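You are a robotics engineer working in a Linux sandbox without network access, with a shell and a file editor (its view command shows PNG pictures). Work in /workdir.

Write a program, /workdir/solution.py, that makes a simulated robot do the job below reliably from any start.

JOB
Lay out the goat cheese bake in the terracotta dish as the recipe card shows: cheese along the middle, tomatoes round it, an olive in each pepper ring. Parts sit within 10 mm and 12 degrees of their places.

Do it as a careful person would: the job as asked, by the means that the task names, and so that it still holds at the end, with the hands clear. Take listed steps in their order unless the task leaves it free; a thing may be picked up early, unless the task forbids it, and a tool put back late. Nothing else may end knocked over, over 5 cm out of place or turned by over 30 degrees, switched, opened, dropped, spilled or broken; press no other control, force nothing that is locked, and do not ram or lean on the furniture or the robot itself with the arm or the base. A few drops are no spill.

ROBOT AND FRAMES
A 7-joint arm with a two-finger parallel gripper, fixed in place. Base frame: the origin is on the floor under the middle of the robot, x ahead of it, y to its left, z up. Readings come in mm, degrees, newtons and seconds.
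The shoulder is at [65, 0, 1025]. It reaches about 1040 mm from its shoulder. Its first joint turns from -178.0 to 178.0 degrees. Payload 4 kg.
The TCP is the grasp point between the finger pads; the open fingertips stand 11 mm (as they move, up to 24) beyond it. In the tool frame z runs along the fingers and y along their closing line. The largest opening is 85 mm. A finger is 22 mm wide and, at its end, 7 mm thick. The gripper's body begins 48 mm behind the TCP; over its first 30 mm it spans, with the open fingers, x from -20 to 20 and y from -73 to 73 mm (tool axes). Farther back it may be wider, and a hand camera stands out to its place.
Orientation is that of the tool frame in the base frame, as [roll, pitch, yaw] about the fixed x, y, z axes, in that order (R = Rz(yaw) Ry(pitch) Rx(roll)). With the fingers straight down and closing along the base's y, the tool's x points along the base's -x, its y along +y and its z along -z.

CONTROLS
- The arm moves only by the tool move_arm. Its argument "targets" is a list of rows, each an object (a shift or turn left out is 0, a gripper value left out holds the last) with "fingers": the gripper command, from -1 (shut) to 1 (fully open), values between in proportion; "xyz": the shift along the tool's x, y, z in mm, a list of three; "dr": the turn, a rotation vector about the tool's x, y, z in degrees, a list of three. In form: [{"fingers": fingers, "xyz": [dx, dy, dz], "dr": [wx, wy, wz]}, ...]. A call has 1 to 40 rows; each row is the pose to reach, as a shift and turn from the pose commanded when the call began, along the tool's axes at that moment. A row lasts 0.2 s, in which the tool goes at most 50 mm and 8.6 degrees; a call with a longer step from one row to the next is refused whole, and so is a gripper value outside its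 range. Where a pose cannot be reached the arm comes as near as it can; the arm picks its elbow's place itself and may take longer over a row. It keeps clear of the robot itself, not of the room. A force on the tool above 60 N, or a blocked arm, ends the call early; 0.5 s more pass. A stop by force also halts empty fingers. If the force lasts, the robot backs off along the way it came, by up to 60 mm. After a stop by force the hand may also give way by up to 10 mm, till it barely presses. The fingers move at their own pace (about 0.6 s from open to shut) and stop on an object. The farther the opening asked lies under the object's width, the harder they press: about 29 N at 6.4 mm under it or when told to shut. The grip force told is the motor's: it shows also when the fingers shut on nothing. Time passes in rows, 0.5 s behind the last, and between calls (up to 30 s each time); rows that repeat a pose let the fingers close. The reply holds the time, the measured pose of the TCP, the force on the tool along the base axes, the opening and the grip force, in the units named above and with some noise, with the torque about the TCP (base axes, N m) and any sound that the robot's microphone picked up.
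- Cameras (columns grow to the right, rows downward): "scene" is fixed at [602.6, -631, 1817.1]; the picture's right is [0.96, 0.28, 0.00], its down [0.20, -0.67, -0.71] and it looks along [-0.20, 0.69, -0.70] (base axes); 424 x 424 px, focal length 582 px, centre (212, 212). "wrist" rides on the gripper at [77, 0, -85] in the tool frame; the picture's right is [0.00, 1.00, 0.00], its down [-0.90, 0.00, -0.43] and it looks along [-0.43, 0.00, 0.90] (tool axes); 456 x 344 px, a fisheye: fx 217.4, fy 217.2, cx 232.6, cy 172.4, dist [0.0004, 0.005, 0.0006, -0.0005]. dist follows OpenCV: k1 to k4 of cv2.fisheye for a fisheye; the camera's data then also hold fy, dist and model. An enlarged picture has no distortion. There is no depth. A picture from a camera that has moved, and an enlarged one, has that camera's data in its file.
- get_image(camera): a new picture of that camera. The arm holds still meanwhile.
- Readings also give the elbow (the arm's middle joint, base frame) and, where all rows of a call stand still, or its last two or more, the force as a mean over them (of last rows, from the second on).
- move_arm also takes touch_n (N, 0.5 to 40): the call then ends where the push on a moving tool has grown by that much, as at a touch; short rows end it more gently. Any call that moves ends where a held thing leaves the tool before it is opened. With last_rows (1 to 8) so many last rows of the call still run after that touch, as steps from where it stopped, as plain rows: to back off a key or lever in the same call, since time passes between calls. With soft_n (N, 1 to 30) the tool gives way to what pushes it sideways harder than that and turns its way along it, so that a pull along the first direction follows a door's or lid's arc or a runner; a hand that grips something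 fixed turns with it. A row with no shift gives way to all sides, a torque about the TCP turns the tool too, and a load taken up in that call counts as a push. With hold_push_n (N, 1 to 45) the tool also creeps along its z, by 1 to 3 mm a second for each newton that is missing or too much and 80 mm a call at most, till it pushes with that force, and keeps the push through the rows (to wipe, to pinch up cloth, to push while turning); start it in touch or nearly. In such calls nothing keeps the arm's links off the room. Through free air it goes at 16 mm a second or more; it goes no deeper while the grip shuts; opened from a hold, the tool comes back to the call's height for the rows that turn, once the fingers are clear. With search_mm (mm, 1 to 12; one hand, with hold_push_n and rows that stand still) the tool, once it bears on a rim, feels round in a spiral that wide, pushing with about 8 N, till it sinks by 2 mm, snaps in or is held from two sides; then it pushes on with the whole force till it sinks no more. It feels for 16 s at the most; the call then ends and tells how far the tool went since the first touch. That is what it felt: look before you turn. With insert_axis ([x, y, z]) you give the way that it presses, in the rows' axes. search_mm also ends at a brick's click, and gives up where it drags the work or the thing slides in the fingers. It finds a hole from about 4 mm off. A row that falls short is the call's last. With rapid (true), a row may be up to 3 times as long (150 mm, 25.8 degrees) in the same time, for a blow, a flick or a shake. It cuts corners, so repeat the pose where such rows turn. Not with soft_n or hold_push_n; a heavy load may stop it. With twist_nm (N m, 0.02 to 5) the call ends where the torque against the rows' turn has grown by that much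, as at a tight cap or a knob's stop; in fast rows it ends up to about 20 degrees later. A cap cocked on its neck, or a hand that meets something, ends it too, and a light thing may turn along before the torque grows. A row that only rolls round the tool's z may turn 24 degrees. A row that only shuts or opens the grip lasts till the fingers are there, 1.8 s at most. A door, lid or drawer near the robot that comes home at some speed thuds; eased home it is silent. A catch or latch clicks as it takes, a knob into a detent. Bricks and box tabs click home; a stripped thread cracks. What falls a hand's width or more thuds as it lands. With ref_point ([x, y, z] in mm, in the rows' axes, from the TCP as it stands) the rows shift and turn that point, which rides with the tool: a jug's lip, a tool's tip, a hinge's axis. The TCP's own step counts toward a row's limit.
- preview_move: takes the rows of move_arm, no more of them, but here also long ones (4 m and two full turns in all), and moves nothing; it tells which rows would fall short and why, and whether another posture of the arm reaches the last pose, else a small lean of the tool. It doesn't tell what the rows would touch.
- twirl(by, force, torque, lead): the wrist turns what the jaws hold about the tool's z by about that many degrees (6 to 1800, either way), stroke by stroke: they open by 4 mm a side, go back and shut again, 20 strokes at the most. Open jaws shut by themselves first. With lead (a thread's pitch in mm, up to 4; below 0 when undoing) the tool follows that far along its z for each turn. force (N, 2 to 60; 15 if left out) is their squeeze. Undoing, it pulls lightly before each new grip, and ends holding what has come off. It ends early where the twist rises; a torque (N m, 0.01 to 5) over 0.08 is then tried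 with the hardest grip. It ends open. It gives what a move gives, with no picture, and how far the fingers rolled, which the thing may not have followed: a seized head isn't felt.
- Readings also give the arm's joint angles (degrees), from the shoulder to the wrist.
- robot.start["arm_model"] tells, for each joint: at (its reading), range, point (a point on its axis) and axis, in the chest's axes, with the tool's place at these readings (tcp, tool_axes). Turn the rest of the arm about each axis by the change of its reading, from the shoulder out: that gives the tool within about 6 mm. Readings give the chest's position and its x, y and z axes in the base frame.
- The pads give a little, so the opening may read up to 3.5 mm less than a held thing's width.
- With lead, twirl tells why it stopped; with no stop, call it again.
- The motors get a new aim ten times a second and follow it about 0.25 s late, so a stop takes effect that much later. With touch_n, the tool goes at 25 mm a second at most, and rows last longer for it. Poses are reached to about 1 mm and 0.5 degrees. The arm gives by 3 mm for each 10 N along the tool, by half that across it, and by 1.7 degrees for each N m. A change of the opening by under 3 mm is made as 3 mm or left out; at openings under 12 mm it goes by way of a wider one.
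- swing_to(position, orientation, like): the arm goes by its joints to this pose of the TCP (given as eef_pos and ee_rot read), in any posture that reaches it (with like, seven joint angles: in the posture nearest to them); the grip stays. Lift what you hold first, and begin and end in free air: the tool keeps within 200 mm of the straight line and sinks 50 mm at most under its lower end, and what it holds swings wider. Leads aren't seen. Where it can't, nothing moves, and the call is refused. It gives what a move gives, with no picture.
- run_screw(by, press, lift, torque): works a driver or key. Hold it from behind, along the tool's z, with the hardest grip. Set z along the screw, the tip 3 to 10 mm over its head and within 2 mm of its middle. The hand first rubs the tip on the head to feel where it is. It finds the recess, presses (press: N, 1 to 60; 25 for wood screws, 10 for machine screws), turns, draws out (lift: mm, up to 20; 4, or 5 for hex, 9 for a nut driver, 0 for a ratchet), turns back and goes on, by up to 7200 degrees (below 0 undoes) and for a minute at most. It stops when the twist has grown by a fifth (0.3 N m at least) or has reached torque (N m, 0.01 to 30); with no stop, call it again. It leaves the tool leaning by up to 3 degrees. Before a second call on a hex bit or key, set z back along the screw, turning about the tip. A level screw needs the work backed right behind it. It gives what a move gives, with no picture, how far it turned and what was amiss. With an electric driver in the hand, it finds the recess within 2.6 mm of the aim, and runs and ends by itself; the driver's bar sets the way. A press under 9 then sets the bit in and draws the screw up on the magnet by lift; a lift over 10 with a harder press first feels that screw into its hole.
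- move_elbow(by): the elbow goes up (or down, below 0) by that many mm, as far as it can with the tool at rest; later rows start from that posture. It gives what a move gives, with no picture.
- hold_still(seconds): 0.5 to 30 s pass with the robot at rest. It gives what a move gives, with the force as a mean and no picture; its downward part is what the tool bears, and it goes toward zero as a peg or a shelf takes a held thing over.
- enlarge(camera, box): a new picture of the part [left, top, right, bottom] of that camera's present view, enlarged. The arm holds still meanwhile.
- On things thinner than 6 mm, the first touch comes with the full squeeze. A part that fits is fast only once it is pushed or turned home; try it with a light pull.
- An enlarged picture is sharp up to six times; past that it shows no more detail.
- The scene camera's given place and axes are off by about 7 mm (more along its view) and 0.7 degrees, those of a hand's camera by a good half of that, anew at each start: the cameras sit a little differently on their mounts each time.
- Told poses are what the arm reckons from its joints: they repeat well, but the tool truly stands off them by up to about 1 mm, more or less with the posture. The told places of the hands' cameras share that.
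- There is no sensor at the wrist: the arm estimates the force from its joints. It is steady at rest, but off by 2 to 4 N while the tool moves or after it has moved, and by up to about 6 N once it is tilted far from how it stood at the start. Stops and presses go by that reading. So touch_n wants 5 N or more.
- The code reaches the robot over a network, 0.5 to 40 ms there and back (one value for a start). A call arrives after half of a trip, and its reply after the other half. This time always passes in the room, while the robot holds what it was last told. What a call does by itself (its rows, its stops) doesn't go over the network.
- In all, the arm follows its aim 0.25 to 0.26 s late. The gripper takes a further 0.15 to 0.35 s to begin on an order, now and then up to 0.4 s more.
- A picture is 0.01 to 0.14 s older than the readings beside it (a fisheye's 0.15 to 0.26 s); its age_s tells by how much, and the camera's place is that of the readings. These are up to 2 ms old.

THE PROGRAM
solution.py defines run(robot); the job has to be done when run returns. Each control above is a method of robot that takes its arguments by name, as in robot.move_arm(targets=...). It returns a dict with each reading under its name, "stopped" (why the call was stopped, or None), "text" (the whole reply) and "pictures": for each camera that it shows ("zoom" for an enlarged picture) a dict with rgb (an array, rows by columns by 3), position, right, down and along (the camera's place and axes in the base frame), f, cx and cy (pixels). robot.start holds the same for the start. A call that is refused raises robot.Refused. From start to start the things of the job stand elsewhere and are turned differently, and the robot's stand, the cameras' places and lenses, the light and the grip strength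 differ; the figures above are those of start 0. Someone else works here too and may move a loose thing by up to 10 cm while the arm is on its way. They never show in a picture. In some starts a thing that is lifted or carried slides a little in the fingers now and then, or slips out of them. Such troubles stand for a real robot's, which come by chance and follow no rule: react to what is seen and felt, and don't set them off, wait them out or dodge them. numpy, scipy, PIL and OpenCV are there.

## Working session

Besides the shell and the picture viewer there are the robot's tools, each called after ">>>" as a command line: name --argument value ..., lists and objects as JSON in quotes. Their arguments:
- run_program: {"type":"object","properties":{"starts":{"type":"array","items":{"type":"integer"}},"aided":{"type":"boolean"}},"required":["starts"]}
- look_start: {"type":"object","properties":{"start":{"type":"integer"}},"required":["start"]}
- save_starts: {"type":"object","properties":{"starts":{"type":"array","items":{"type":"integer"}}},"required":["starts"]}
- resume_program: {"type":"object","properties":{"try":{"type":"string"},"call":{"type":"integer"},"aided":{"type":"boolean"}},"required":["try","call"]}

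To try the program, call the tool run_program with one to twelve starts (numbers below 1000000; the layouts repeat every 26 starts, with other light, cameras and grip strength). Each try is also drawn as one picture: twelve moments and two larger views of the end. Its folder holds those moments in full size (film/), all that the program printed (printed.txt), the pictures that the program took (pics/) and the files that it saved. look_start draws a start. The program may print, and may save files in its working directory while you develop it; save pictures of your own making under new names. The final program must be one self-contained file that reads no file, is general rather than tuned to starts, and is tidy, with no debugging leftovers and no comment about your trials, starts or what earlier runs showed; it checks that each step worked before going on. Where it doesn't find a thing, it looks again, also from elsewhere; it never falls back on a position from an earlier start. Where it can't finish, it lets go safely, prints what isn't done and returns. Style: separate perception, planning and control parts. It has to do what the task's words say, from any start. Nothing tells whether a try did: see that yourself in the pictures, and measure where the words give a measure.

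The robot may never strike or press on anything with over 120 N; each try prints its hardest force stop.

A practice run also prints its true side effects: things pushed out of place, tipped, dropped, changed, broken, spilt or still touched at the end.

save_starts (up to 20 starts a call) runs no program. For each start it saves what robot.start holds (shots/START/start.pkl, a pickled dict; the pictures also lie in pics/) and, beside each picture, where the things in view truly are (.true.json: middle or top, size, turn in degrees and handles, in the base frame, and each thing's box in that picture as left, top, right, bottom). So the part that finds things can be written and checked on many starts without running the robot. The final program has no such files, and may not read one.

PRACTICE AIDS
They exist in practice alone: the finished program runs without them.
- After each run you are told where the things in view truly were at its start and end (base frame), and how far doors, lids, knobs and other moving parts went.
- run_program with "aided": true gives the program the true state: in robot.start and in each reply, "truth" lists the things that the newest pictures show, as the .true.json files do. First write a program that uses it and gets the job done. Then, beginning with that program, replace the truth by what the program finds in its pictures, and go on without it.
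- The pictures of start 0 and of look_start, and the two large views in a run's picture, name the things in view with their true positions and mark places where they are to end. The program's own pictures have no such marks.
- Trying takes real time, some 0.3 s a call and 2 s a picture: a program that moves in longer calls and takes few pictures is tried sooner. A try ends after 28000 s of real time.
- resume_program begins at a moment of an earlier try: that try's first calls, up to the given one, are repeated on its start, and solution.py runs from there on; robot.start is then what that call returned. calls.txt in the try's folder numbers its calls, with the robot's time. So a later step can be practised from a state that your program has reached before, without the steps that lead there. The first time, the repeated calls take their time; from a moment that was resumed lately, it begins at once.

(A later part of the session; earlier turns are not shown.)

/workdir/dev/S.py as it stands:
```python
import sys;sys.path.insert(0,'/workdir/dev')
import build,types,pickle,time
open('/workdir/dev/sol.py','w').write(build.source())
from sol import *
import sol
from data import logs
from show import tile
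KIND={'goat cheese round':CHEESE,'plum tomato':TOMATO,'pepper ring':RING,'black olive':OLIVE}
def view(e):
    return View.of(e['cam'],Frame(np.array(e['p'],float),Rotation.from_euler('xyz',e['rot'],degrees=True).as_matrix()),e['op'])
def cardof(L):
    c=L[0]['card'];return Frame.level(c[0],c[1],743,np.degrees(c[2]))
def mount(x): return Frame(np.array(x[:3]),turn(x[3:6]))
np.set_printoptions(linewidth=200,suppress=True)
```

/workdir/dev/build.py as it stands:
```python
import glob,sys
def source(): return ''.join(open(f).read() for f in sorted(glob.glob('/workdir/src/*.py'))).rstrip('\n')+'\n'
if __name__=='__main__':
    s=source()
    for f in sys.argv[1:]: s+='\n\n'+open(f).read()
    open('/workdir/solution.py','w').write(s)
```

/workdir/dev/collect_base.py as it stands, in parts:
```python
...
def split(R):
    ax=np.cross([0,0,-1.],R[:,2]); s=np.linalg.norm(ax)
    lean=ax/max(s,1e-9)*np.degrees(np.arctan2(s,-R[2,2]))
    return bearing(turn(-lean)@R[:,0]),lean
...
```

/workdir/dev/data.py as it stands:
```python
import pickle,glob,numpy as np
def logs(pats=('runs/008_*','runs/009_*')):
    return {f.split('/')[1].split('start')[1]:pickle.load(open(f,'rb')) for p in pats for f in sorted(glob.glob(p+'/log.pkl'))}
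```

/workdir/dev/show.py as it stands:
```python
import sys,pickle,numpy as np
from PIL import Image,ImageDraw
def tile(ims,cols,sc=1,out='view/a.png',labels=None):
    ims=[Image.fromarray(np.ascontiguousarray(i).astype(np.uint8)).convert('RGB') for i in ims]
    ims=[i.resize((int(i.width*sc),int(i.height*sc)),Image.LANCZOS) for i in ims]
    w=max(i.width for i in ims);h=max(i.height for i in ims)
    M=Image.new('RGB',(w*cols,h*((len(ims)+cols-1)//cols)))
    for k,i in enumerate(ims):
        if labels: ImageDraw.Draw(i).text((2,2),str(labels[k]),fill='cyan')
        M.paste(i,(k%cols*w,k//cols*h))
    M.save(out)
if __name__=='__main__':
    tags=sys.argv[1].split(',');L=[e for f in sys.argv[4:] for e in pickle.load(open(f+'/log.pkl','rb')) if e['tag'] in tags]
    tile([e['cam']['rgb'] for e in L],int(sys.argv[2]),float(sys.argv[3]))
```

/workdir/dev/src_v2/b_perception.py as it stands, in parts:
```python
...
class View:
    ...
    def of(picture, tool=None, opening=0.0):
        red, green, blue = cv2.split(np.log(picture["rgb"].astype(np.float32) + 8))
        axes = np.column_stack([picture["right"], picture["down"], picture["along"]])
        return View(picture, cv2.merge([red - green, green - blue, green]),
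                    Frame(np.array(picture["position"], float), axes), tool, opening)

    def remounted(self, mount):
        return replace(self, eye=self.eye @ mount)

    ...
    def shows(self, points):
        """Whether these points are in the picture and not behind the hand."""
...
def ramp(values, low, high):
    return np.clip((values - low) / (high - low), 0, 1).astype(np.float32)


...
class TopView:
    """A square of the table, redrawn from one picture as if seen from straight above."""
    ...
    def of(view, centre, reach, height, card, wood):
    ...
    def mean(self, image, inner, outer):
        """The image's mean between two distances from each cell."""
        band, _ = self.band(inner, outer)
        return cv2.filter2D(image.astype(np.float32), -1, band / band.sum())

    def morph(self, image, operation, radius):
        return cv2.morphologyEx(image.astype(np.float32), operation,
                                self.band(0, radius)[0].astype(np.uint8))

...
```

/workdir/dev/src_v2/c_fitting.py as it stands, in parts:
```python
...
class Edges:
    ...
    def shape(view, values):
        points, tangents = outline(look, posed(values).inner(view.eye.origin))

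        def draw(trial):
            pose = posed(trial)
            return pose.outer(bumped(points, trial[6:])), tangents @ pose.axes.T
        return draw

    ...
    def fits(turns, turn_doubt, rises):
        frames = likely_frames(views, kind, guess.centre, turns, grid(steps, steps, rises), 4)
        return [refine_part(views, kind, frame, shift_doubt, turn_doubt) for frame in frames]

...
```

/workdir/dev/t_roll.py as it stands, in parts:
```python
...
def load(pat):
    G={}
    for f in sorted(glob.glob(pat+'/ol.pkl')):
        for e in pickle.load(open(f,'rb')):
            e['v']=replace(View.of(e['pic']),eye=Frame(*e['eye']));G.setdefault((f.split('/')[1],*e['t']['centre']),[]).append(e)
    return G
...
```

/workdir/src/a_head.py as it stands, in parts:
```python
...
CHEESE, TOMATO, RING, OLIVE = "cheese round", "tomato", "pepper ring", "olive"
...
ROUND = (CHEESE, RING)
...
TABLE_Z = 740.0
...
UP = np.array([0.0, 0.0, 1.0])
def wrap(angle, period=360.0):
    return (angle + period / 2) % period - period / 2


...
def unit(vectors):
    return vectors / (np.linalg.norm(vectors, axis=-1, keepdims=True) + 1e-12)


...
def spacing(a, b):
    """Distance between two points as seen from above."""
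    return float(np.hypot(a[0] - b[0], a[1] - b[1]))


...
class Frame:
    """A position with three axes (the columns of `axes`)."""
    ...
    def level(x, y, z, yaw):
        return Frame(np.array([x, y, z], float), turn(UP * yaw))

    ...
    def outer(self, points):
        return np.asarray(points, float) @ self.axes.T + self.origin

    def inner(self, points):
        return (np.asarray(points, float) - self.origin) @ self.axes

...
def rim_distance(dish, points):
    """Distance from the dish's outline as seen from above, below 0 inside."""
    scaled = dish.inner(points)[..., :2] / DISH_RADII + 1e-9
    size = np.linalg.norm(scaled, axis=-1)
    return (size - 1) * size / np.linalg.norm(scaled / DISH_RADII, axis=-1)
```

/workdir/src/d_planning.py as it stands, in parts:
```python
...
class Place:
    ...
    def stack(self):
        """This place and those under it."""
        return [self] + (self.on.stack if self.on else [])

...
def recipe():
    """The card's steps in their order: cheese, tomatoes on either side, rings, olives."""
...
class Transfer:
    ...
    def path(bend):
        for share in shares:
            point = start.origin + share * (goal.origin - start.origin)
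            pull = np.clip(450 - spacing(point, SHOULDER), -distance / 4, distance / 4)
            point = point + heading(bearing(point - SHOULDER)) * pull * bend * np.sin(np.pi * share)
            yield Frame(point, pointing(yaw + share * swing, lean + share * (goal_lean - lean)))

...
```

>>> run_program --starts '[35,36,37,38]'

```text
start 35: the program ran to its end; ended at 961 s after 641 calls; force stops 0; side effects: none; picture: runs/041_start35/film.png
truly, at the start (base frame, mm): terracotta dish middle [356.0, 266.0, 762.0], turned -118.0 degrees; plum tomato middle [94.0, 491.0, 760.0], turned 66.0 degrees; plum tomato middle [174.0, 451.0, 760.0], turned 73.0 degrees; plum tomato middle [131.0, 567.0, 760.0], turned 70.0 degrees; plum tomato middle [212.0, 527.0, 760.0], turned 57.0 degrees; plum tomato middle [170.0, 643.0, 760.0], turned 59.0 degrees; plum tomato middle [250.0, 603.0, 760.0], turned 72.0 degrees; goat cheese round middle [599.0, -139.0, 756.0], turned -54.0 degrees; pepper ring middle [549.0, 174.0, 745.0], turned -122.0 degrees; black olive middle [526.0, 103.0, 748.0], turned 0.0 degrees; goat cheese round middle [818.0, 78.0, 757.0], turned -122.0 degrees; pepper ring middle [600.0, 358.0, 745.0], turned -126.0 degrees; black olive middle [458.0, 105.0, 748.0], turned 80.0 degrees; goat cheese round middle [744.0, 188.0, 750.0], turned -81.0 degrees; pepper ring middle [753.0, -39.0, 753.0], turned 50.0 degrees; black olive middle [535.0, 41.0, 760.0], turned 60.0 degrees
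truly, at the end (base frame, mm): terracotta dish middle [356.0, 266.0, 762.0], turned -118.0 degrees; plum tomato middle [368.0, 176.0, 768.0], turned 45.0 degrees; plum tomato middle [438.0, 307.0, 768.0], turned 78.0 degrees; plum tomato middle [274.0, 225.0, 768.0], turned 78.0 degrees; plum tomato middle [410.0, 238.0, 768.0], turned 63.0 degrees; plum tomato middle [345.0, 357.0, 768.0], turned 45.0 degrees; plum tomato middle [301.0, 295.0, 768.0], turned 62.0 degrees; goat cheese round middle [355.0, 268.0, 761.0], turned 7.0 degrees; pepper ring middle [356.0, 266.0, 776.0], turned -58.0 degrees; black olive middle [384.0, 321.0, 780.0], turned 57.0 degrees; goat cheese round middle [380.0, 319.0, 761.0], turned -106.0 degrees; pepper ring middle [329.0, 214.0, 776.0], turned -127.0 degrees; black olive middle [356.0, 267.0, 780.0], turned 59.0 degrees; goat cheese round middle [329.0, 214.0, 761.0], turned -63.0 degrees; pepper ring middle [384.0, 319.0, 776.0], turned 109.0 degrees; black olive middle [328.0, 215.0, 780.0], turned 59.0 degrees
The bake is laid out.

start 36: the program ran to its end; ended at 709 s after 456 calls; force stops 0; side effects: none; picture: runs/041_start36/film.png
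truly, at the start (base frame, mm): terracotta dish middle [407.0, 503.0, 762.0], turned -49.0 degrees; plum tomato middle [32.0, 616.0, 760.0], turned 49.0 degrees; plum tomato middle [97.0, 553.0, 760.0], turned 56.0 degrees; plum tomato middle [91.0, 677.0, 760.0], turned 53.0 degrees; plum tomato middle [156.0, 614.0, 760.0], turned 40.0 degrees; plum tomato middle [150.0, 738.0, 760.0], turned 41.0 degrees; plum tomato middle [215.0, 676.0, 760.0], turned 55.0 degrees; goat cheese round middle [252.0, 393.0, 750.0], turned 61.0 degrees; pepper ring middle [726.0, 64.0, 745.0], turned -99.0 degrees; black olive middle [467.0, 127.0, 748.0], turned 71.0 degrees; goat cheese round middle [753.0, 303.0, 750.0], turned 128.0 degrees; pepper ring middle [618.0, 258.0, 757.0], turned 10.0 degrees; black olive middle [747.0, 127.0, 748.0], turned -110.0 degrees; goat cheese round middle [537.0, 279.0, 762.0], turned -59.0 degrees; pepper ring middle [557.0, 55.0, 757.0], turned -46.0 degrees; black olive middle [681.0, 177.0, 760.0], turned -98.0 degrees
truly, at the end (base frame, mm): terracotta dish middle [407.0, 503.0, 762.0], turned -49.0 degrees; plum tomato middle [397.0, 596.0, 768.0], turned -33.0 degrees; plum tomato middle [453.0, 545.0, 768.0], turned -49.0 degrees; plum tomato middle [415.0, 413.0, 768.0], turned -32.0 degrees; plum tomato middle [360.0, 462.0, 768.0], turned -49.0 degrees; plum tomato middle [319.0, 524.0, 768.0], turned -65.0 degrees; plum tomato middle [497.0, 483.0, 768.0], turned -65.0 degrees; goat cheese round middle [407.0, 503.0, 761.0], turned 88.0 degrees; pepper ring middle [368.0, 548.0, 776.0], turned -43.0 degrees; black olive middle [408.0, 504.0, 780.0], turned 130.0 degrees; goat cheese round middle [370.0, 548.0, 761.0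], turned 153.0 degrees; pepper ring middle [407.0, 504.0, 776.0], turned 67.0 degrees; black olive middle [448.0, 460.0, 780.0], turned -52.0 degrees; goat cheese round middle [447.0, 460.0, 761.0], turned -3.0 degrees; pepper ring middle [447.0, 459.0, 776.0], turned -4.0 degrees; black olive middle [370.0, 550.0, 780.0], turned -51.0 degrees
The bake is laid out.

start 37: the program ran to its end; ended at 676 s after 444 calls; force stops 0; side effects: none; picture: runs/041_start37/film.png
truly, at the start (base frame, mm): terracotta dish middle [386.0, 403.0, 762.0], turned -44.0 degrees; plum tomato middle [84.0, 611.0, 760.0], turned 50.0 degrees; plum tomato middle [150.0, 550.0, 760.0], turned 57.0 degrees; plum tomato middle [142.0, 673.0, 760.0], turned 54.0 degrees; plum tomato middle [208.0, 612.0, 760.0], turned 41.0 degrees; plum tomato middle [199.0, 736.0, 760.0], turned 43.0 degrees; plum tomato middle [265.0, 675.0, 760.0], turned 56.0 degrees; goat cheese round middle [745.0, 47.0, 750.0], turned 75.0 degrees; pepper ring middle [664.0, 103.0, 757.0], turned 158.0 degrees; black olive middle [547.0, 229.0, 760.0], turned -155.0 degrees; goat cheese round middle [819.0, 132.0, 750.0], turned -167.0 degrees; pepper ring middle [603.0, -4.0, 757.0], turned -166.0 degrees; black olive middle [433.0, 59.0, 748.0], turned 155.0 degrees; goat cheese round middle [639.0, 328.0, 757.0], turned -19.0 degrees; pepper ring middle [271.0, 267.0, 745.0], turned -55.0 degrees; black olive middle [484.0, 139.0, 760.0], turned 72.0 degrees
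truly, at the end (base frame, mm): terracotta dish middle [386.0, 403.0, 762.0], turned -44.0 degrees; plum tomato middle [371.0, 494.0, 768.0], turned -29.0 degrees; plum tomato middle [296.0, 416.0, 768.0], turned -61.0 degrees; plum tomato middle [478.0, 391.0, 768.0], turned -59.0 degrees; plum tomato middle [344.0, 358.0, 768.0], turned -44.0 degrees; plum tomato middle [404.0, 315.0, 768.0], turned -27.0 degrees; plum tomato middle [429.0, 447.0, 768.0], turned -44.0 degrees; goat cheese round middle [344.0, 444.0, 761.0], turned 136.0 degrees; pepper ring middle [430.0, 360.0, 776.0], turned -127.0 degrees; black olive middle [390.0, 403.0, 780.0], turned -49.0 degrees; goat cheese round middle [386.0, 402.0, 761.0], turned -91.0 degrees; pepper ring middle [386.0, 402.0, 776.0], turned -74.0 degrees; black olive middle [430.0, 360.0, 780.0], turned 134.0 degrees; goat cheese round middle [428.0, 359.0, 761.0], turned 88.0 degrees; pepper ring middle [343.0, 444.0, 776.0], turned -42.0 degrees; black olive middle [344.0, 445.0, 780.0], turned 138.0 degrees
Trying again: the tomato has moved.
The bake is laid out.

start 38: the program ran to its end; ended at 699 s after 465 calls; force stops 0; side effects: none; picture: runs/041_start38/film.png
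truly, at the start (base frame, mm): terracotta dish middle [491.0, 81.0, 762.0], turned 180.0 degrees; plum tomato middle [362.0, 428.0, 760.0], turned 0.0 degrees; plum tomato middle [357.0, 338.0, 760.0], turned 7.0 degrees; plum tomato middle [447.0, 424.0, 760.0], turned 4.0 degrees; plum tomato middle [442.0, 334.0, 760.0], turned -9.0 degrees; plum tomato middle [532.0, 420.0, 760.0], turned -8.0 degrees; plum tomato middle [527.0, 330.0, 760.0], turned 6.0 degrees; goat cheese round middle [303.0, -198.0, 762.0], turned 7.0 degrees; pepper ring middle [627.0, -277.0, 745.0], turned 110.0 degrees; black olive middle [251.0, -222.0, 748.0], turned -92.0 degrees; goat cheese round middle [262.0, -5.0, 750.0], turned 33.0 degrees; pepper ring middle [331.0, -106.0, 745.0], turned -55.0 degrees; black olive middle [271.0, -414.0, 748.0], turned -161.0 degrees; goat cheese round middle [371.0, -429.0, 750.0], turned 54.0 degrees; pepper ring middle [517.0, -183.0, 757.0], turned -69.0 degrees; black olive middle [398.0, -258.0, 760.0], turned 23.0 degrees
truly, at the end (base frame, mm): terracotta dish middle [491.0, 81.0, 762.0], turned 180.0 degrees; plum tomato middle [566.0, 26.0, 768.0], turned 14.0 degrees; plum tomato middle [417.0, 29.0, 768.0], turned -17.0 degrees; plum tomato middle [416.0, 135.0, 768.0], turned 14.0 degrees; plum tomato middle [565.0, 134.0, 768.0], turned -17.0 degrees; plum tomato middle [492.0, 141.0, 768.0], turned -1.0 degrees; plum tomato middle [489.0, 17.0, 768.0], turned -1.0 degrees; goat cheese round middle [552.0, 80.0, 761.0], turned 52.0 degrees; pepper ring middle [431.0, 82.0, 776.0], turned 169.0 degrees; black olive middle [551.0, 80.0, 780.0], turned -5.0 degrees; goat cheese round middle [431.0, 83.0, 761.0], turned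 -137.0 degrees; pepper ring middle [491.0, 81.0, 776.0], turned -26.0 degrees; black olive middle [491.0, 81.0, 780.0], turned 178.0 degrees; goat cheese round middle [491.0, 80.0, 761.0], turned 138.0 degrees; pepper ring middle [551.0, 80.0, 776.0], turned -40.0 degrees; black olive middle [432.0, 82.0, 780.0], turned -5.0 degrees
Trying again: stopped on the way: stopped in row 8: the held thing left the tool; the commanded pose is now the measured one.
Trying again: the cheese round slipped out.
The bake is laid out.
```

```bash
cd /workdir; ls runs/041_start35 runs/041_start35/film | head -40; ls runs/041_start35/pics | wc -l; cat runs/041_start35/printed.txt; tail -3 runs/041_start35/calls.txt; du -sh runs; df -h /workdir | tail -1
```

```text
runs/041_start35:
calls.txt
film
film.png
pics
printed.txt
solution.py

runs/041_start35/film:
00_0s.png
01_57s.png
02_81s.png
03_120s.png
04_159s.png
05_225s.png
06_280s.png
07_429s.png
08_532s.png
09_728s.png
10_850s.png
11_961s.png
416
The bake is laid out.
639 959.5 s move_arm
640 959.5 s enlarge
641 961.0 s move_arm
7.8G	runs
/dev/vda        252G   11G   71G  13% /
```

View /workdir/runs/041_start35/film.png

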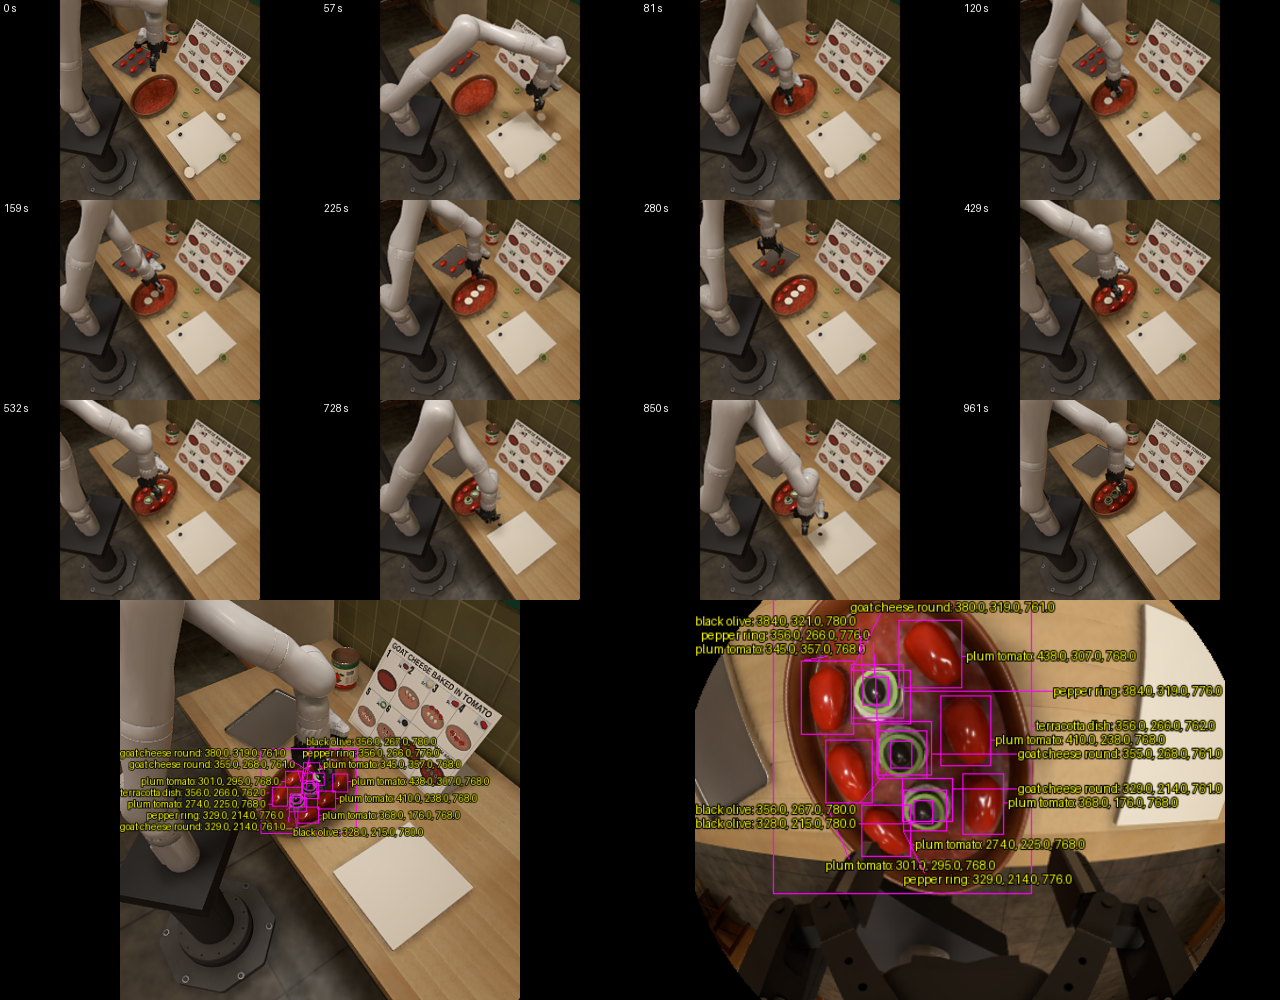

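```bash
cd /workdir; cat > dev/chk.py <<'E'
# end states pasted as lines: start dish(x y yaw) | tomatoes x y z yaw ; ... | cheeses | rings | olives
import sys,re,numpy as np
sys.path.insert(0,'/workdir/dev')
from S import *
for l in sys.stdin:
    if not l.strip(): continue
    h,*G=l.split('|');s,x,y,yaw=map(float,h.split());D=Frame.level(x,y,TABLE_Z,yaw)
    T={k:np.array([[float(v) for v in p.split()] for p in g.split(';')]) for k,g in zip((TOMATO,CHEESE,RING,OLIVE),G)}
    out=[];w=[0,0]
    for pl in recipe():
        g=D@pl.frame;t=min(T[pl.kind],key=lambda t:spacing(t,g.origin));e=np.linalg.norm(g.origin-t[:3]);a=0 if pl.kind in ROUND else abs(wrap(t[3]-g.yaw,180))
        w=[max(w[0],e),max(w[1],a)];out.append('%s%.0f/%.0f'%(pl.kind[0],e,a))
    print(int(s),'worst %.1f mm %.1f deg'%tuple(w),'OK' if w[0]<10 and w[1]<12 else 'FAIL',*out)
E
python3 dev/chk.py <<'E'
35 356 266 -118|368 176 768 45;438 307 768 78;274 225 768 78;410 238 768 63;345 357 768 45;301 295 768 62|355 268 761;380 319 761;329 214 761|356 266 776;329 214 776;384 319 776|384 321 780 57;356 267 780 59;328 215 780 59
36 407 503 -49|397 596 768 -33;453 545 768 -49;415 413 768 -32;360 462 768 -49;319 524 768 -65;497 483 768 -65|407 503 761;370 548 761;447 460 761|368 548 776;407 504 776;447 459 776|408 504 780 130;448 460 780 -52;370 550 780 -51
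37 386 403 -44|371 494 768 -29;296 416 768 -61;478 391 768 -59;344 358 768 -44;404 315 768 -27;429 447 768 -44|344 444 761;386 402 761;428 359 761|430 360 776;386 402 776;343 444 776|390 403 780 -49;430 360 780 134;344 445 780 138
38 491 81 180|566 26 768 14;417 29 768 -17;416 135 768 14;565 134 768 -17;492 141 768 -1;489 17 768 -1|552 80 761;431 83 761;491 80 761|431 82 776;491 81 776;551 80 776|551 80 780 -5;491 81 780 178;432 82 780 -5
E
cat > dev/t_str.py <<'E'
import sys;sys.path.insert(0,'/workdir/dev')
from S import *
import pickle
ims=[]
for s in (17,19,21,22,23):
    L=pickle.load(open(f'/workdir/runs/034_start{s}/log.pkl','rb'))
    ims+= [cv2.resize(L[i]['cam']['rgb'],(400,400)) for i in (-2,-1)]
    print(s,L[-1]['cam']['rgb'].shape,[t['centre'] for t in L[-1]['truth'] if 'olive' in t['name']])
tile(ims,4,1,'/workdir/view/a.png')
E
python3 dev/t_str.py
```

```text
35 worst 4.2 mm 5.0 deg OK c4/0 c2/0 c2/0 t2/0 t2/0 t1/1 t2/0 t2/0 t1/0 p0/0 p0/0 p2/0 o2/5 o1/3 o2/3
36 worst 3.8 mm 3.0 deg OK c2/0 c0/0 c2/0 t4/0 t4/1 t2/0 t2/1 t2/0 t1/0 p1/0 p1/0 p1/0 o3/2 o1/1 o3/3
37 worst 4.3 mm 5.0 deg OK c1/0 c1/0 c3/0 t4/2 t4/2 t1/0 t2/0 t0/0 t1/0 p1/0 p1/0 p2/0 o1/2 o4/5 o2/2
38 worst 4.1 mm 5.0 deg OK c1/0 c1/0 c2/0 t4/2 t1/0 t4/1 t2/0 t3/2 t1/1 p1/0 p0/0 p1/0 o1/5 o0/2 o1/5
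17 (456, 456, 3) [[252.0, 497.0, 760.0], [268.0, 453.0, 780.0], [311.0, 411.0, 780.0]]
19 (456, 456, 3) [[305.0, 313.0, 780.0], [363.0, 334.0, 780.0], [347.0, 289.0, 760.0]]
21 (456, 456, 3) [[339.0, 528.0, 760.0], [273.0, 443.0, 780.0], [228.0, 403.0, 780.0]]
22 (456, 456, 3) [[303.0, 301.0, 780.0], [343.0, 258.0, 780.0], [345.0, 305.0, 759.0]]
23 (456, 456, 3) [[352.0, 395.0, 780.0], [326.0, 343.0, 780.0], [270.0, 290.0, 759.0]]
```

View /workdir/view/a.png

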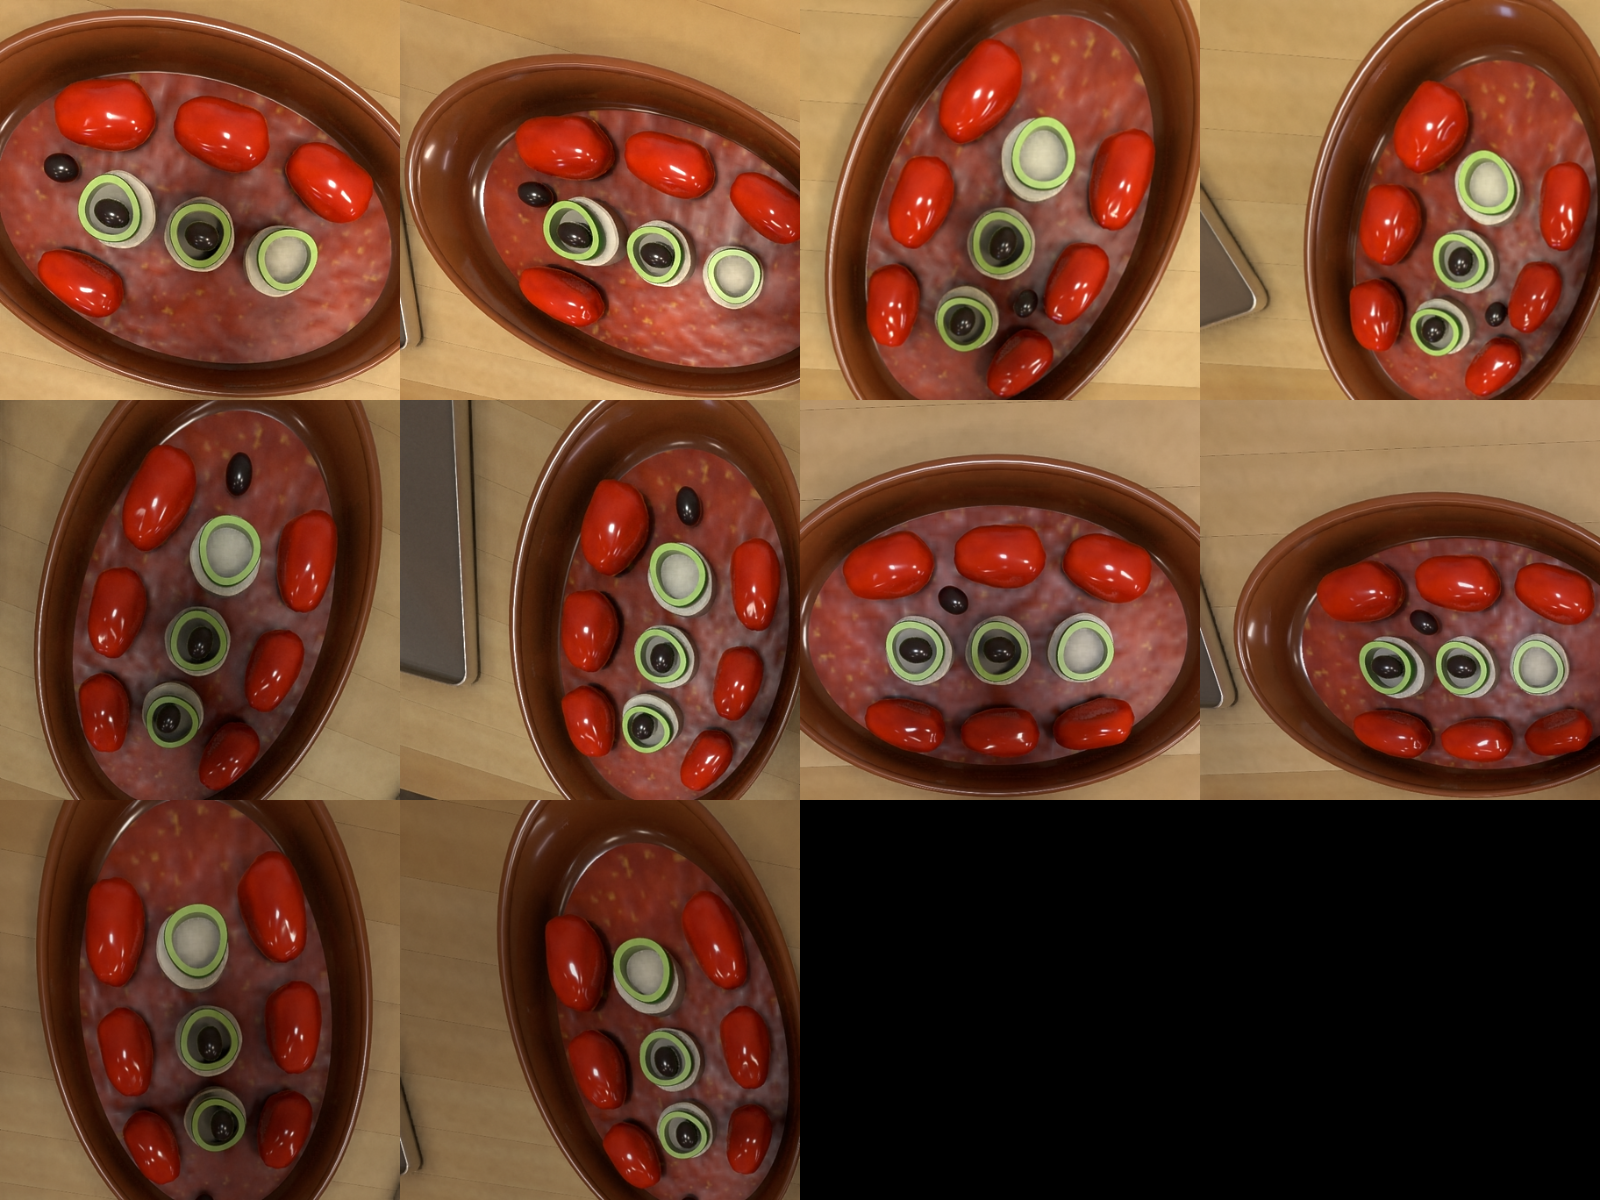

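```bash
cd /workdir; cat > dev/t_str.py <<'E'
import sys;sys.path.insert(0,'/workdir/dev')
from S import *
import pickle,glob
def load(pats,tags=('view_dish','overview','inspect'),step=1):
    for f in sorted(sum([glob.glob('/workdir/runs/'+p) for p in pats],[])):
        L=pickle.load(open(f+'/log.pkl','rb'));Fi=pickle.load(open(f+'/fits.pkl','rb'));card=Frame(*Fi['card']);wood=Fi['wood']
        for i,e in list(enumerate(L))[::step]:
            if e['tag'] not in tags or not e['truth']: continue
            d=[t for t in e['truth'] if 'dish' in t['name']]
            if not d: continue
            if e['tag']=='inspect' and e['box']: continue
            dish=Frame.level(*d[0]['centre'][:2],TABLE_Z,d[0]['yaw'])
            yield f[14:],i,e,view(e).remounted(mount(e['mount'])),dish,card,wood
if __name__=='__main__':
    seen={}
    for f,i,e,v,dish,card,wood in load(['034_*']):
        for t in e['truth']:
            c=np.array(t['centre'])
            if 'olive' in t['name'] and c[2]<765 and rim_distance(dish,c)<0 and v.shows(c):
                k=(f,e['tag'],e['box'] is None or e['box'][2]-e['box'][0]>220);seen[k]=seen.get(k,0)+1
                if seen[k]>2: continue
                top=TopView.of(v,c,24,c[2],card,wood);r=np.hypot(*(top.points-c)[...,:2].transpose(2,0,1))
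                a=top.tones[r<6];b=top.tones[(r>14)&(r<20)]
                print(f,i,k[1:],'olive',np.percentile(a,[20,50,80],axis=0).T.round(2).tolist(),'round',np.percentile(b,[10,50],axis=0).T.round(2).tolist())
E
python3 dev/t_str.py | sed 's/\(\.[0-9][0-9]\)[0-9]*/\1/g'
```

```text
034_start17 644 ('view_dish', True) olive [[-0.11, -0.01, 0.05], [-0.38, -0.35, -0.31], [3.66, 3.86, 4.32]] round [[0.23, 0.42], [-0.3, -0.25], [4.14, 4.28]]
034_start17 645 ('view_dish', False) olive [[-0.11, -0.03, 0.03], [-0.36, -0.33, -0.3], [3.59, 3.82, 4.17]] round [[0.25, 0.44], [-0.31, -0.25], [4.09, 4.24]]
034_start17 646 ('view_dish', False) olive [[-0.1, -0.02, 0.03], [-0.36, -0.34, -0.3], [3.68, 3.77, 4.25]] round [[-0.24, 0.62], [-0.19, -0.05], [3.57, 4.1]]
034_start17 647 ('inspect', True) olive [[-0.13, -0.04, 0.03], [-0.38, -0.35, -0.31], [3.66, 3.9, 4.36]] round [[-0.37, 0.62], [-0.16, 0.05], [3.81, 4.03]]
034_start17 654 ('overview', True) olive [[-0.08, -0.01, 0.09], [-0.39, -0.35, -0.31], [3.91, 4.24, 4.44]] round [[0.25, 0.37], [-0.33, -0.26], [4.13, 4.41]]
034_start17 655 ('overview', True) olive [[-0.1, 0.0, 0.12], [-0.39, -0.34, -0.3], [3.86, 4.06, 4.45]] round [[-0.24, 0.55], [-0.2, -0.12], [3.99, 4.22]]
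034_start17 657 ('view_dish', True) olive [[-0.1, -0.0, 0.06], [-0.36, -0.35, -0.31], [3.56, 3.84, 4.26]] round [[0.24, 0.41], [-0.3, -0.25], [4.12, 4.26]]
034_start19 177 ('view_dish', True) olive [[-0.09, 0.0, 0.09], [-0.35, -0.31, -0.24], [3.51, 3.75, 4.11]] round [[0.16, 0.45], [-0.35, -0.22], [3.32, 3.65]]
034_start19 178 ('view_dish', False) olive [[-0.04, -0.0, 0.1], [-0.33, -0.28, -0.22], [3.52, 3.67, 4.07]] round [[0.15, 0.49], [-0.33, -0.2], [3.1, 3.6]]
034_start19 179 ('view_dish', False) olive [[-0.11, -0.02, 0.1], [-0.37, -0.34, -0.3], [3.68, 3.99, 4.46]] round [[0.09, 0.27], [-0.36, -0.31], [3.8, 4.39]]
034_start19 180 ('inspect', True) olive [[-0.09, -0.01, 0.08], [-0.34, -0.29, -0.23], [3.34, 3.73, 4.11]] round [[0.34, 0.45], [-0.28, -0.18], [2.75, 3.57]]
034_start19 183 ('inspect', True) olive [[-0.11, -0.02, 0.04], [-0.38, -0.35, -0.31], [3.72, 4.12, 4.5]] round [[0.14, 0.29], [-0.31, -0.27], [3.53, 4.19]]
034_start19 187 ('overview', True) olive [[-0.11, -0.05, 0.15], [-0.38, -0.36, -0.32], [3.8, 4.07, 4.35]] round [[0.23, 0.35], [-0.32, -0.23], [3.53, 3.94]]
034_start19 188 ('overview', True) olive [[-0.05, 0.05, 0.41], [-0.37, -0.33, -0.27], [4.02, 4.31, 4.5]] round [[0.25, 0.52], [-0.25, -0.12], [3.54, 3.98]]
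034_start19 190 ('view_dish', True) olive [[-0.08, -0.01, 0.06], [-0.34, -0.29, -0.23], [3.51, 3.74, 4.11]] round [[0.19, 0.5], [-0.33, -0.18], [3.11, 3.61]]
034_start21 164 ('view_dish', True) olive [[-0.09, -0.03, 0.07], [-0.36, -0.33, -0.29], [3.55, 3.73, 4.05]] round [[0.38, 0.51], [-0.27, -0.16], [4.03, 4.13]]
034_start21 165 ('view_dish', False) olive [[-0.1, -0.03, 0.04], [-0.35, -0.33, -0.3], [3.48, 3.66, 3.94]] round [[0.39, 0.51], [-0.27, -0.17], [3.99, 4.1]]
034_start21 166 ('view_dish', False) olive [[-0.11, -0.04, 0.04], [-0.36, -0.34, -0.3], [3.65, 3.84, 4.18]] round [[0.46, 0.6], [-0.22, -0.09], [4.0, 4.15]]
034_start21 167 ('inspect', True) olive [[-0.06, -0.0, 0.1], [-0.34, -0.3, -0.26], [3.34, 3.59, 3.85]] round [[0.36, 0.46], [-0.29, -0.21], [3.49, 4.08]]
034_start21 170 ('inspect', True) olive [[-0.06, 0.01, 0.12], [-0.35, -0.3, -0.24], [3.2, 3.4, 3.74]] round [[0.36, 0.45], [-0.25, -0.2], [3.29, 3.82]]
034_start21 174 ('overview', True) olive [[-0.09, -0.0, 0.17], [-0.37, -0.33, -0.26], [3.71, 3.95, 4.32]] round [[0.42, 0.53], [-0.21, -0.1], [3.99, 4.1]]
034_start21 175 ('overview', True) olive [[-0.09, 0.03, 0.13], [-0.37, -0.33, -0.27], [3.66, 3.94, 4.34]] round [[-0.16, 0.62], [-0.07, 0.03], [3.89, 4.03]]
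034_start21 177 ('view_dish', True) olive [[-0.11, -0.02, 0.06], [-0.36, -0.33, -0.29], [3.54, 3.8, 4.12]] round [[0.39, 0.51], [-0.27, -0.16], [4.1, 4.21]]
034_start22 177 ('view_dish', True) olive [[-0.05, 0.08, 0.16], [-0.37, -0.35, -0.31], [3.44, 3.67, 4.09]] round [[0.12, 0.18], [-0.37, -0.34], [4.17, 4.35]]
034_start22 178 ('view_dish', False) olive [[-0.04, 0.07, 0.13], [-0.37, -0.33, -0.3], [3.47, 3.67, 4.05]] round [[0.12, 0.18], [-0.37, -0.34], [4.2, 4.38]]
034_start22 179 ('view_dish', False) olive [[-0.02, 0.07, 0.15], [-0.38, -0.35, -0.33], [3.53, 3.7, 4.03]] round [[0.3, 0.37], [-0.3, -0.26], [3.81, 4.15]]
034_start22 180 ('inspect', True) olive [[-0.04, 0.09, 0.14], [-0.39, -0.36, -0.33], [3.54, 3.64, 4.1]] round [[0.29, 0.36], [-0.3, -0.26], [3.8, 4.14]]
034_start22 186 ('overview', True) olive [[-0.1, 0.02, 0.15], [-0.34, -0.33, -0.32], [3.49, 4.0, 4.49]] round [[0.15, 0.23], [-0.3, -0.27], [4.13, 4.35]]
034_start22 187 ('overview', True) olive [[-0.06, 0.02, 0.14], [-0.39, -0.36, -0.35], [3.64, 4.12, 4.42]] round [[0.26, 0.36], [-0.29, -0.25], [3.98, 4.22]]
034_start22 190 ('view_dish', True) olive [[-0.02, 0.11, 0.19], [-0.38, -0.35, -0.33], [3.41, 3.6, 3.95]] round [[0.11, 0.18], [-0.37, -0.34], [4.17, 4.34]]
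034_start23 164 ('view_dish', True) olive [[-0.06, 0.04, 0.32], [-0.35, -0.31, -0.26], [2.92, 3.45, 3.84]] round [[0.28, 0.38], [-0.3, -0.21], [2.67, 3.82]]
034_start23 167 ('inspect', True) olive [[-0.08, 0.09, 0.3], [-0.36, -0.32, -0.29], [2.57, 3.05, 3.73]] round [[0.32, 0.42], [-0.24, -0.13], [2.68, 3.6]]
034_start23 170 ('inspect', True) olive [[-0.07, 0.1, 0.28], [-0.37, -0.35, -0.29], [2.79, 3.17, 3.76]] round [[0.32, 0.44], [-0.23, -0.11], [2.83, 3.64]]
034_start23 174 ('overview', True) olive [[-0.1, 0.02, 0.13], [-0.37, -0.35, -0.34], [3.4, 3.68, 3.97]] round [[0.26, 0.38], [-0.31, -0.23], [3.15, 4.16]]
034_start23 175 ('overview', True) olive [[-0.12, -0.07, 0.01], [-0.38, -0.36, -0.35], [3.78, 3.91, 4.14]] round [[0.21, 0.35], [-0.34, -0.27], [3.24, 4.17]]
034_start23 177 ('view_dish', True) olive [[-0.05, 0.07, 0.34], [-0.37, -0.33, -0.27], [2.77, 3.25, 3.7]] round [[0.28, 0.37], [-0.3, -0.22], [2.58, 3.79]]
```

```bash
cd /workdir; cat > dev/t_str2.py <<'E'
import sys;sys.path.insert(0,'/workdir/dev')
from t_str import *
# cache top views of the dish
out=[]
for pats,step in ((['034_*'],1),(['030_*','033_*'],2)):
  cnt={}
  for f,i,e,v,dish,card,wood in load(pats,step=step):
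    if not v.shows(dish.origin+20*UP): continue
    if unit(v.eye.origin-dish.origin)[2]<0.75: continue
    k=f,e['tag'],str([t['centre'] for t in e['truth'] if 'olive' in t['name'] and rim_distance(dish,np.array(t['centre']))<0])
    cnt[k]=cnt.get(k,0)+1
    if cnt[k]>(12 if step==1 else 14): continue
    top=TopView.of(v,dish.origin,180,TABLE_Z+6+8.6,card,wood)
    ol=[np.array(t['centre']) for t in e['truth'] if 'olive' in t['name']]
    out.append((f,i,e['tag'],top.points[0,0],top.tones.astype(np.float16),top.shown,v.eye.origin,(dish.origin,dish.axes),ol))
pickle.dump(out,open('/workdir/dev/str.pkl','wb'));print(len(out))
E
time python3 dev/t_str2.py
```

```text
Traceback (most recent call last):
  File "/workdir/dev/t_str2.py", line 7, in <module>
    for f,i,e,v,dish,card,wood in load(pats,step=step):
                                  ~~~~^^^^^^^^^^^^^^^^
  File "/workdir/dev/t_str.py", line 6, in load
    L=pickle.load(open(f+'/log.pkl','rb'));Fi=pickle.load(open(f+'/fits.pkl','rb'));card=Frame(*Fi['card']);wood=Fi['wood']
                  ~~~~^^^^^^^^^^^^^^^^^^^
FileNotFoundError: [Errno 2] No such file or directory: '/workdir/runs/033_start0/log.pkl'

real	0m18.667s
user	0m16.482s
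sys	0m2.054s
```

```bash
cd /workdir; sed -i "s/'033_\*'/'025_*'/" dev/t_str2.py; sed -i "s/        L=pickle.load(open(f+'\/log.pkl','rb'));Fi/        if not glob.glob(f+'\/fits.pkl'): continue\n        L=pickle.load(open(f+'\/log.pkl','rb'));Fi/" dev/t_str.py; time python3 dev/t_str2.py
cat > dev/t_str3.py <<'E'
import sys;sys.path.insert(0,'/workdir/dev')
from S import *
import pickle
D=pickle.load(open('/workdir/dev/str.pkl','rb'))
def v1(top):
    red,yellow,light=cv2.split(top.tones)
    dull=ramp(top.morph(light+1.5*red,cv2.MORPH_BLACKHAT,14),0.2,0.7)*ramp(-red,-0.35,-0.18)*ramp(red-yellow,0.05,0.2)
    return top.mean(dull,0,7)-top.mean(dull,14,19)
def v2(top):
    red,yellow,light=cv2.split(top.tones)
    green = ramp(yellow - red, 0.08, 0.22) * ramp(light, 3.0, 3.5) 
    dull=ramp(top.morph(light+1.5*red,cv2.MORPH_BLACKHAT,14),0.2,0.7)*ramp(-red,-0.35,-0.18)*ramp(red-yellow,0.05,0.2)
    return (top.mean(dull,0,7)-top.mean(dull,14,19))*ramp(top.mean(ramp(red,0.1,0.25),12,20),0.15,0.4)
def v3(top):
    red,yellow,light=cv2.split(top.tones)
    dull=ramp(-light-1.5*red,-4.5,-4.1)*ramp(-red,-0.35,-0.18)*ramp(red-yellow,0.05,0.2)
    return (top.mean(dull,0,7)-top.mean(dull,14,19))*ramp(top.mean(ramp(red,0.1,0.25),12,20),0.15,0.4)
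def ev(fn,verbose=False):
    pos=[];neg=[]
    for f,i,tag,p0,tones,shown,eye,dish,ol in D:
        dish=Frame(*dish);n=tones.shape[0];x,y=np.meshgrid(p0[0]+2*np.arange(n),p0[1]+2*np.arange(n));P=np.stack([x,y,0*x+p0[2]],-1)
        top=TopView(P,tones.astype(np.float32),shown)
        w=ramp(top.mean(top.shown,0,16),0.7,1)*unit(eye-P)[...,2]**6
        s=cv2.GaussianBlur(top.morph(fn(top)*(rim_distance(dish,P)<-8),cv2.MORPH_DILATE,3)*w/(w+.04),(0,0),1.5)
        m=np.ones(s.shape,bool)
        for c in ol:
            q=eye+(c-eye)*(eye[2]-P[0,0,2])/(eye[2]-c[2]);d=np.hypot(*(P-q)[...,:2].transpose(2,0,1))
            if rim_distance(dish,c)<0:
                m&=d>14
                if c[2]<765 and w[d<3].min()>0.3: pos.append((s[d<8].max(),f,i,tag))
        k=np.unravel_index((s*m).argmax(),s.shape);neg.append(((s*m).max(),f,i,tag,dish.inner(P[k])[:2].round().tolist()))
    pos.sort();neg.sort(reverse=True)
    print(fn.__name__,'pos',len(pos),np.percentile([p[0] for p in pos],[0,5,25,50]).round(2),'neg',len(neg),np.percentile([p[0] for p in neg],[100,99.5,98,90,50]).round(2))
    if verbose:
        for p in pos[:8]: print('  P',p)
        for p in neg[:12]: print('  N',p)
if __name__=='__main__':
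    for fn in (v1,v2,v3): ev(fn,fn is v2)
E
time python3 dev/t_str3.py
```

```text
846
v1 pos 99 [0.46 0.5  0.59 0.69] neg 846 [0.72 0.7  0.66 0.59 0.39]
v2 pos 99 [0.46 0.5  0.59 0.69] neg 846 [0.7  0.67 0.56 0.49 0.35]
  P (np.float64(0.46056844395325763), '034_start23', 181, 'overview')
  P (np.float64(0.46942641874874), '034_start23', 195, 'view_dish')
  P (np.float64(0.4802623323869715), '034_start22', 202, 'overview')
  P (np.float64(0.48971488747544206), '034_start22', 201, 'overview')
  P (np.float64(0.4909693653168939), '034_start23', 184, 'view_dish')
  P (np.float64(0.4961981658020688), '034_start23', 177, 'view_dish')
  P (np.float64(0.4974742627765903), '034_start22', 187, 'overview')
  P (np.float64(0.5008255442296631), '034_start23', 199, 'overview')
  N (np.float64(0.7008279438939704), '025_start15', 170, 'view_dish', [39.0, -62.0])
  N (np.float64(0.7007654920817805), '025_start15', 96, 'view_dish', [39.0, -62.0])
  N (np.float64(0.70029142108749), '025_start15', 88, 'view_dish', [39.0, -62.0])
  N (np.float64(0.7002000519581599), '025_start15', 144, 'view_dish', [40.0, -60.0])
  N (np.float64(0.668627126467814), '034_start19', 135, 'inspect', [-55.0, -30.0])
  N (np.float64(0.6539540054477146), '025_start15', 106, 'view_dish', [40.0, -60.0])
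  N (np.float64(0.6316041495797289), '034_start12', 162, 'inspect', [80.0, 28.0])
  N (np.float64(0.6306843170414429), '030_start9', 90, 'inspect', [4.0, 18.0])
  N (np.float64(0.6298282784150212), '025_start2', 56, 'inspect', [41.0, -11.0])
  N (np.float64(0.6275381858111843), '025_start2', 48, 'view_dish', [40.0, 2.0])
  N (np.float64(0.622492000958946), '034_start19', 128, 'inspect', [-59.0, -31.0])
  N (np.float64(0.6167994043728056), '025_start15', 154, 'view_dish', [39.0, -62.0])
v3 pos 99 [0.47 0.51 0.62 0.71] neg 846 [0.75 0.66 0.64 0.55 0.32]
real	0m22.594s
user	0m20.318s
sys	0m1.877s

real	0m32.620s
user	0m30.921s
sys	0m1.780s
```

```bash
cd /workdir; cat > dev/t_str4.py <<'E'
import sys;sys.path.insert(0,'/workdir/dev')
from t_str3 import *
ims=[];lab=[]
def crop(f,i,xy):
    for g in D:
        if g[0]==f and g[1]==i:
            dish=Frame(*g[7]);c=dish.outer([*xy,0]) if xy else [o for o in g[8] if o[2]<765 and rim_distance(dish,o)<0][0]
            j,k=((c[:2]-g[3][:2])/2).round().astype(int);t=np.pad(g[4].astype(np.float32),((25,25),(25,25),(0,0)))[k:k+51,j:j+51]
            G=t[...,2];R=G+t[...,0]+.24;B=G-t[...,1]-.42
            ims.append(cv2.resize(np.clip((np.exp(np.dstack([R,G,B]))-8)*1.5,0,255),(200,200),interpolation=cv2.INTER_NEAREST));lab.append(f'{f} {i}')
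            print(f,i,t[22:29,22:29].reshape(-1,3).mean(0).round(2),t[22:29,22:29].reshape(-1,3).std(0).round(2))
for a in [('025_start15', 170, [39.0, -62.0]),('034_start19', 135,[-55.0, -30.0]),('034_start12', 162,[80.0, 28.0]),('030_start9', 90,[4.0, 18.0]),('025_start2', 56,[41.0, -11.0]),('025_start2', 48,[40.0, 2.0]),('034_start23', 181,None),('034_start23', 195,None),('034_start22', 202,None),('034_start23', 184,None),('034_start22', 187,None),('034_start19', 180,None)]: crop(*a)
tile(ims,6,1,'/workdir/view/a.png',lab)
E
python3 dev/t_str4.py
```

```text
025_start15 170 [ 0.29 -0.28  3.91] [0.35 0.16 0.32]
034_start19 135 [ 0.15 -0.33  4.07] [0.09 0.05 0.29]
034_start12 162 [ 0.2  -0.31  3.91] [0.17 0.07 0.34]
030_start9 90 [ 0.13 -0.19  4.16] [0.12 0.04 0.34]
025_start2 56 [ 0.08 -0.29  4.33] [0.14 0.06 0.44]
025_start2 48 [ 0.11 -0.2   4.3 ] [0.13 0.07 0.43]
034_start23 181 [ 0.13 -0.3   3.61] [0.16 0.06 0.34]
034_start23 195 [ 0.24 -0.26  3.1 ] [0.24 0.07 0.43]
034_start22 202 [ 0.22 -0.32  3.66] [0.19 0.03 0.41]
034_start23 184 [ 0.23 -0.26  3.12] [0.23 0.08 0.42]
034_start22 187 [ 0.26 -0.33  3.63] [0.25 0.05 0.54]
034_start19 180 [ 0.06 -0.23  3.5 ] [0.12 0.08 0.41]
```

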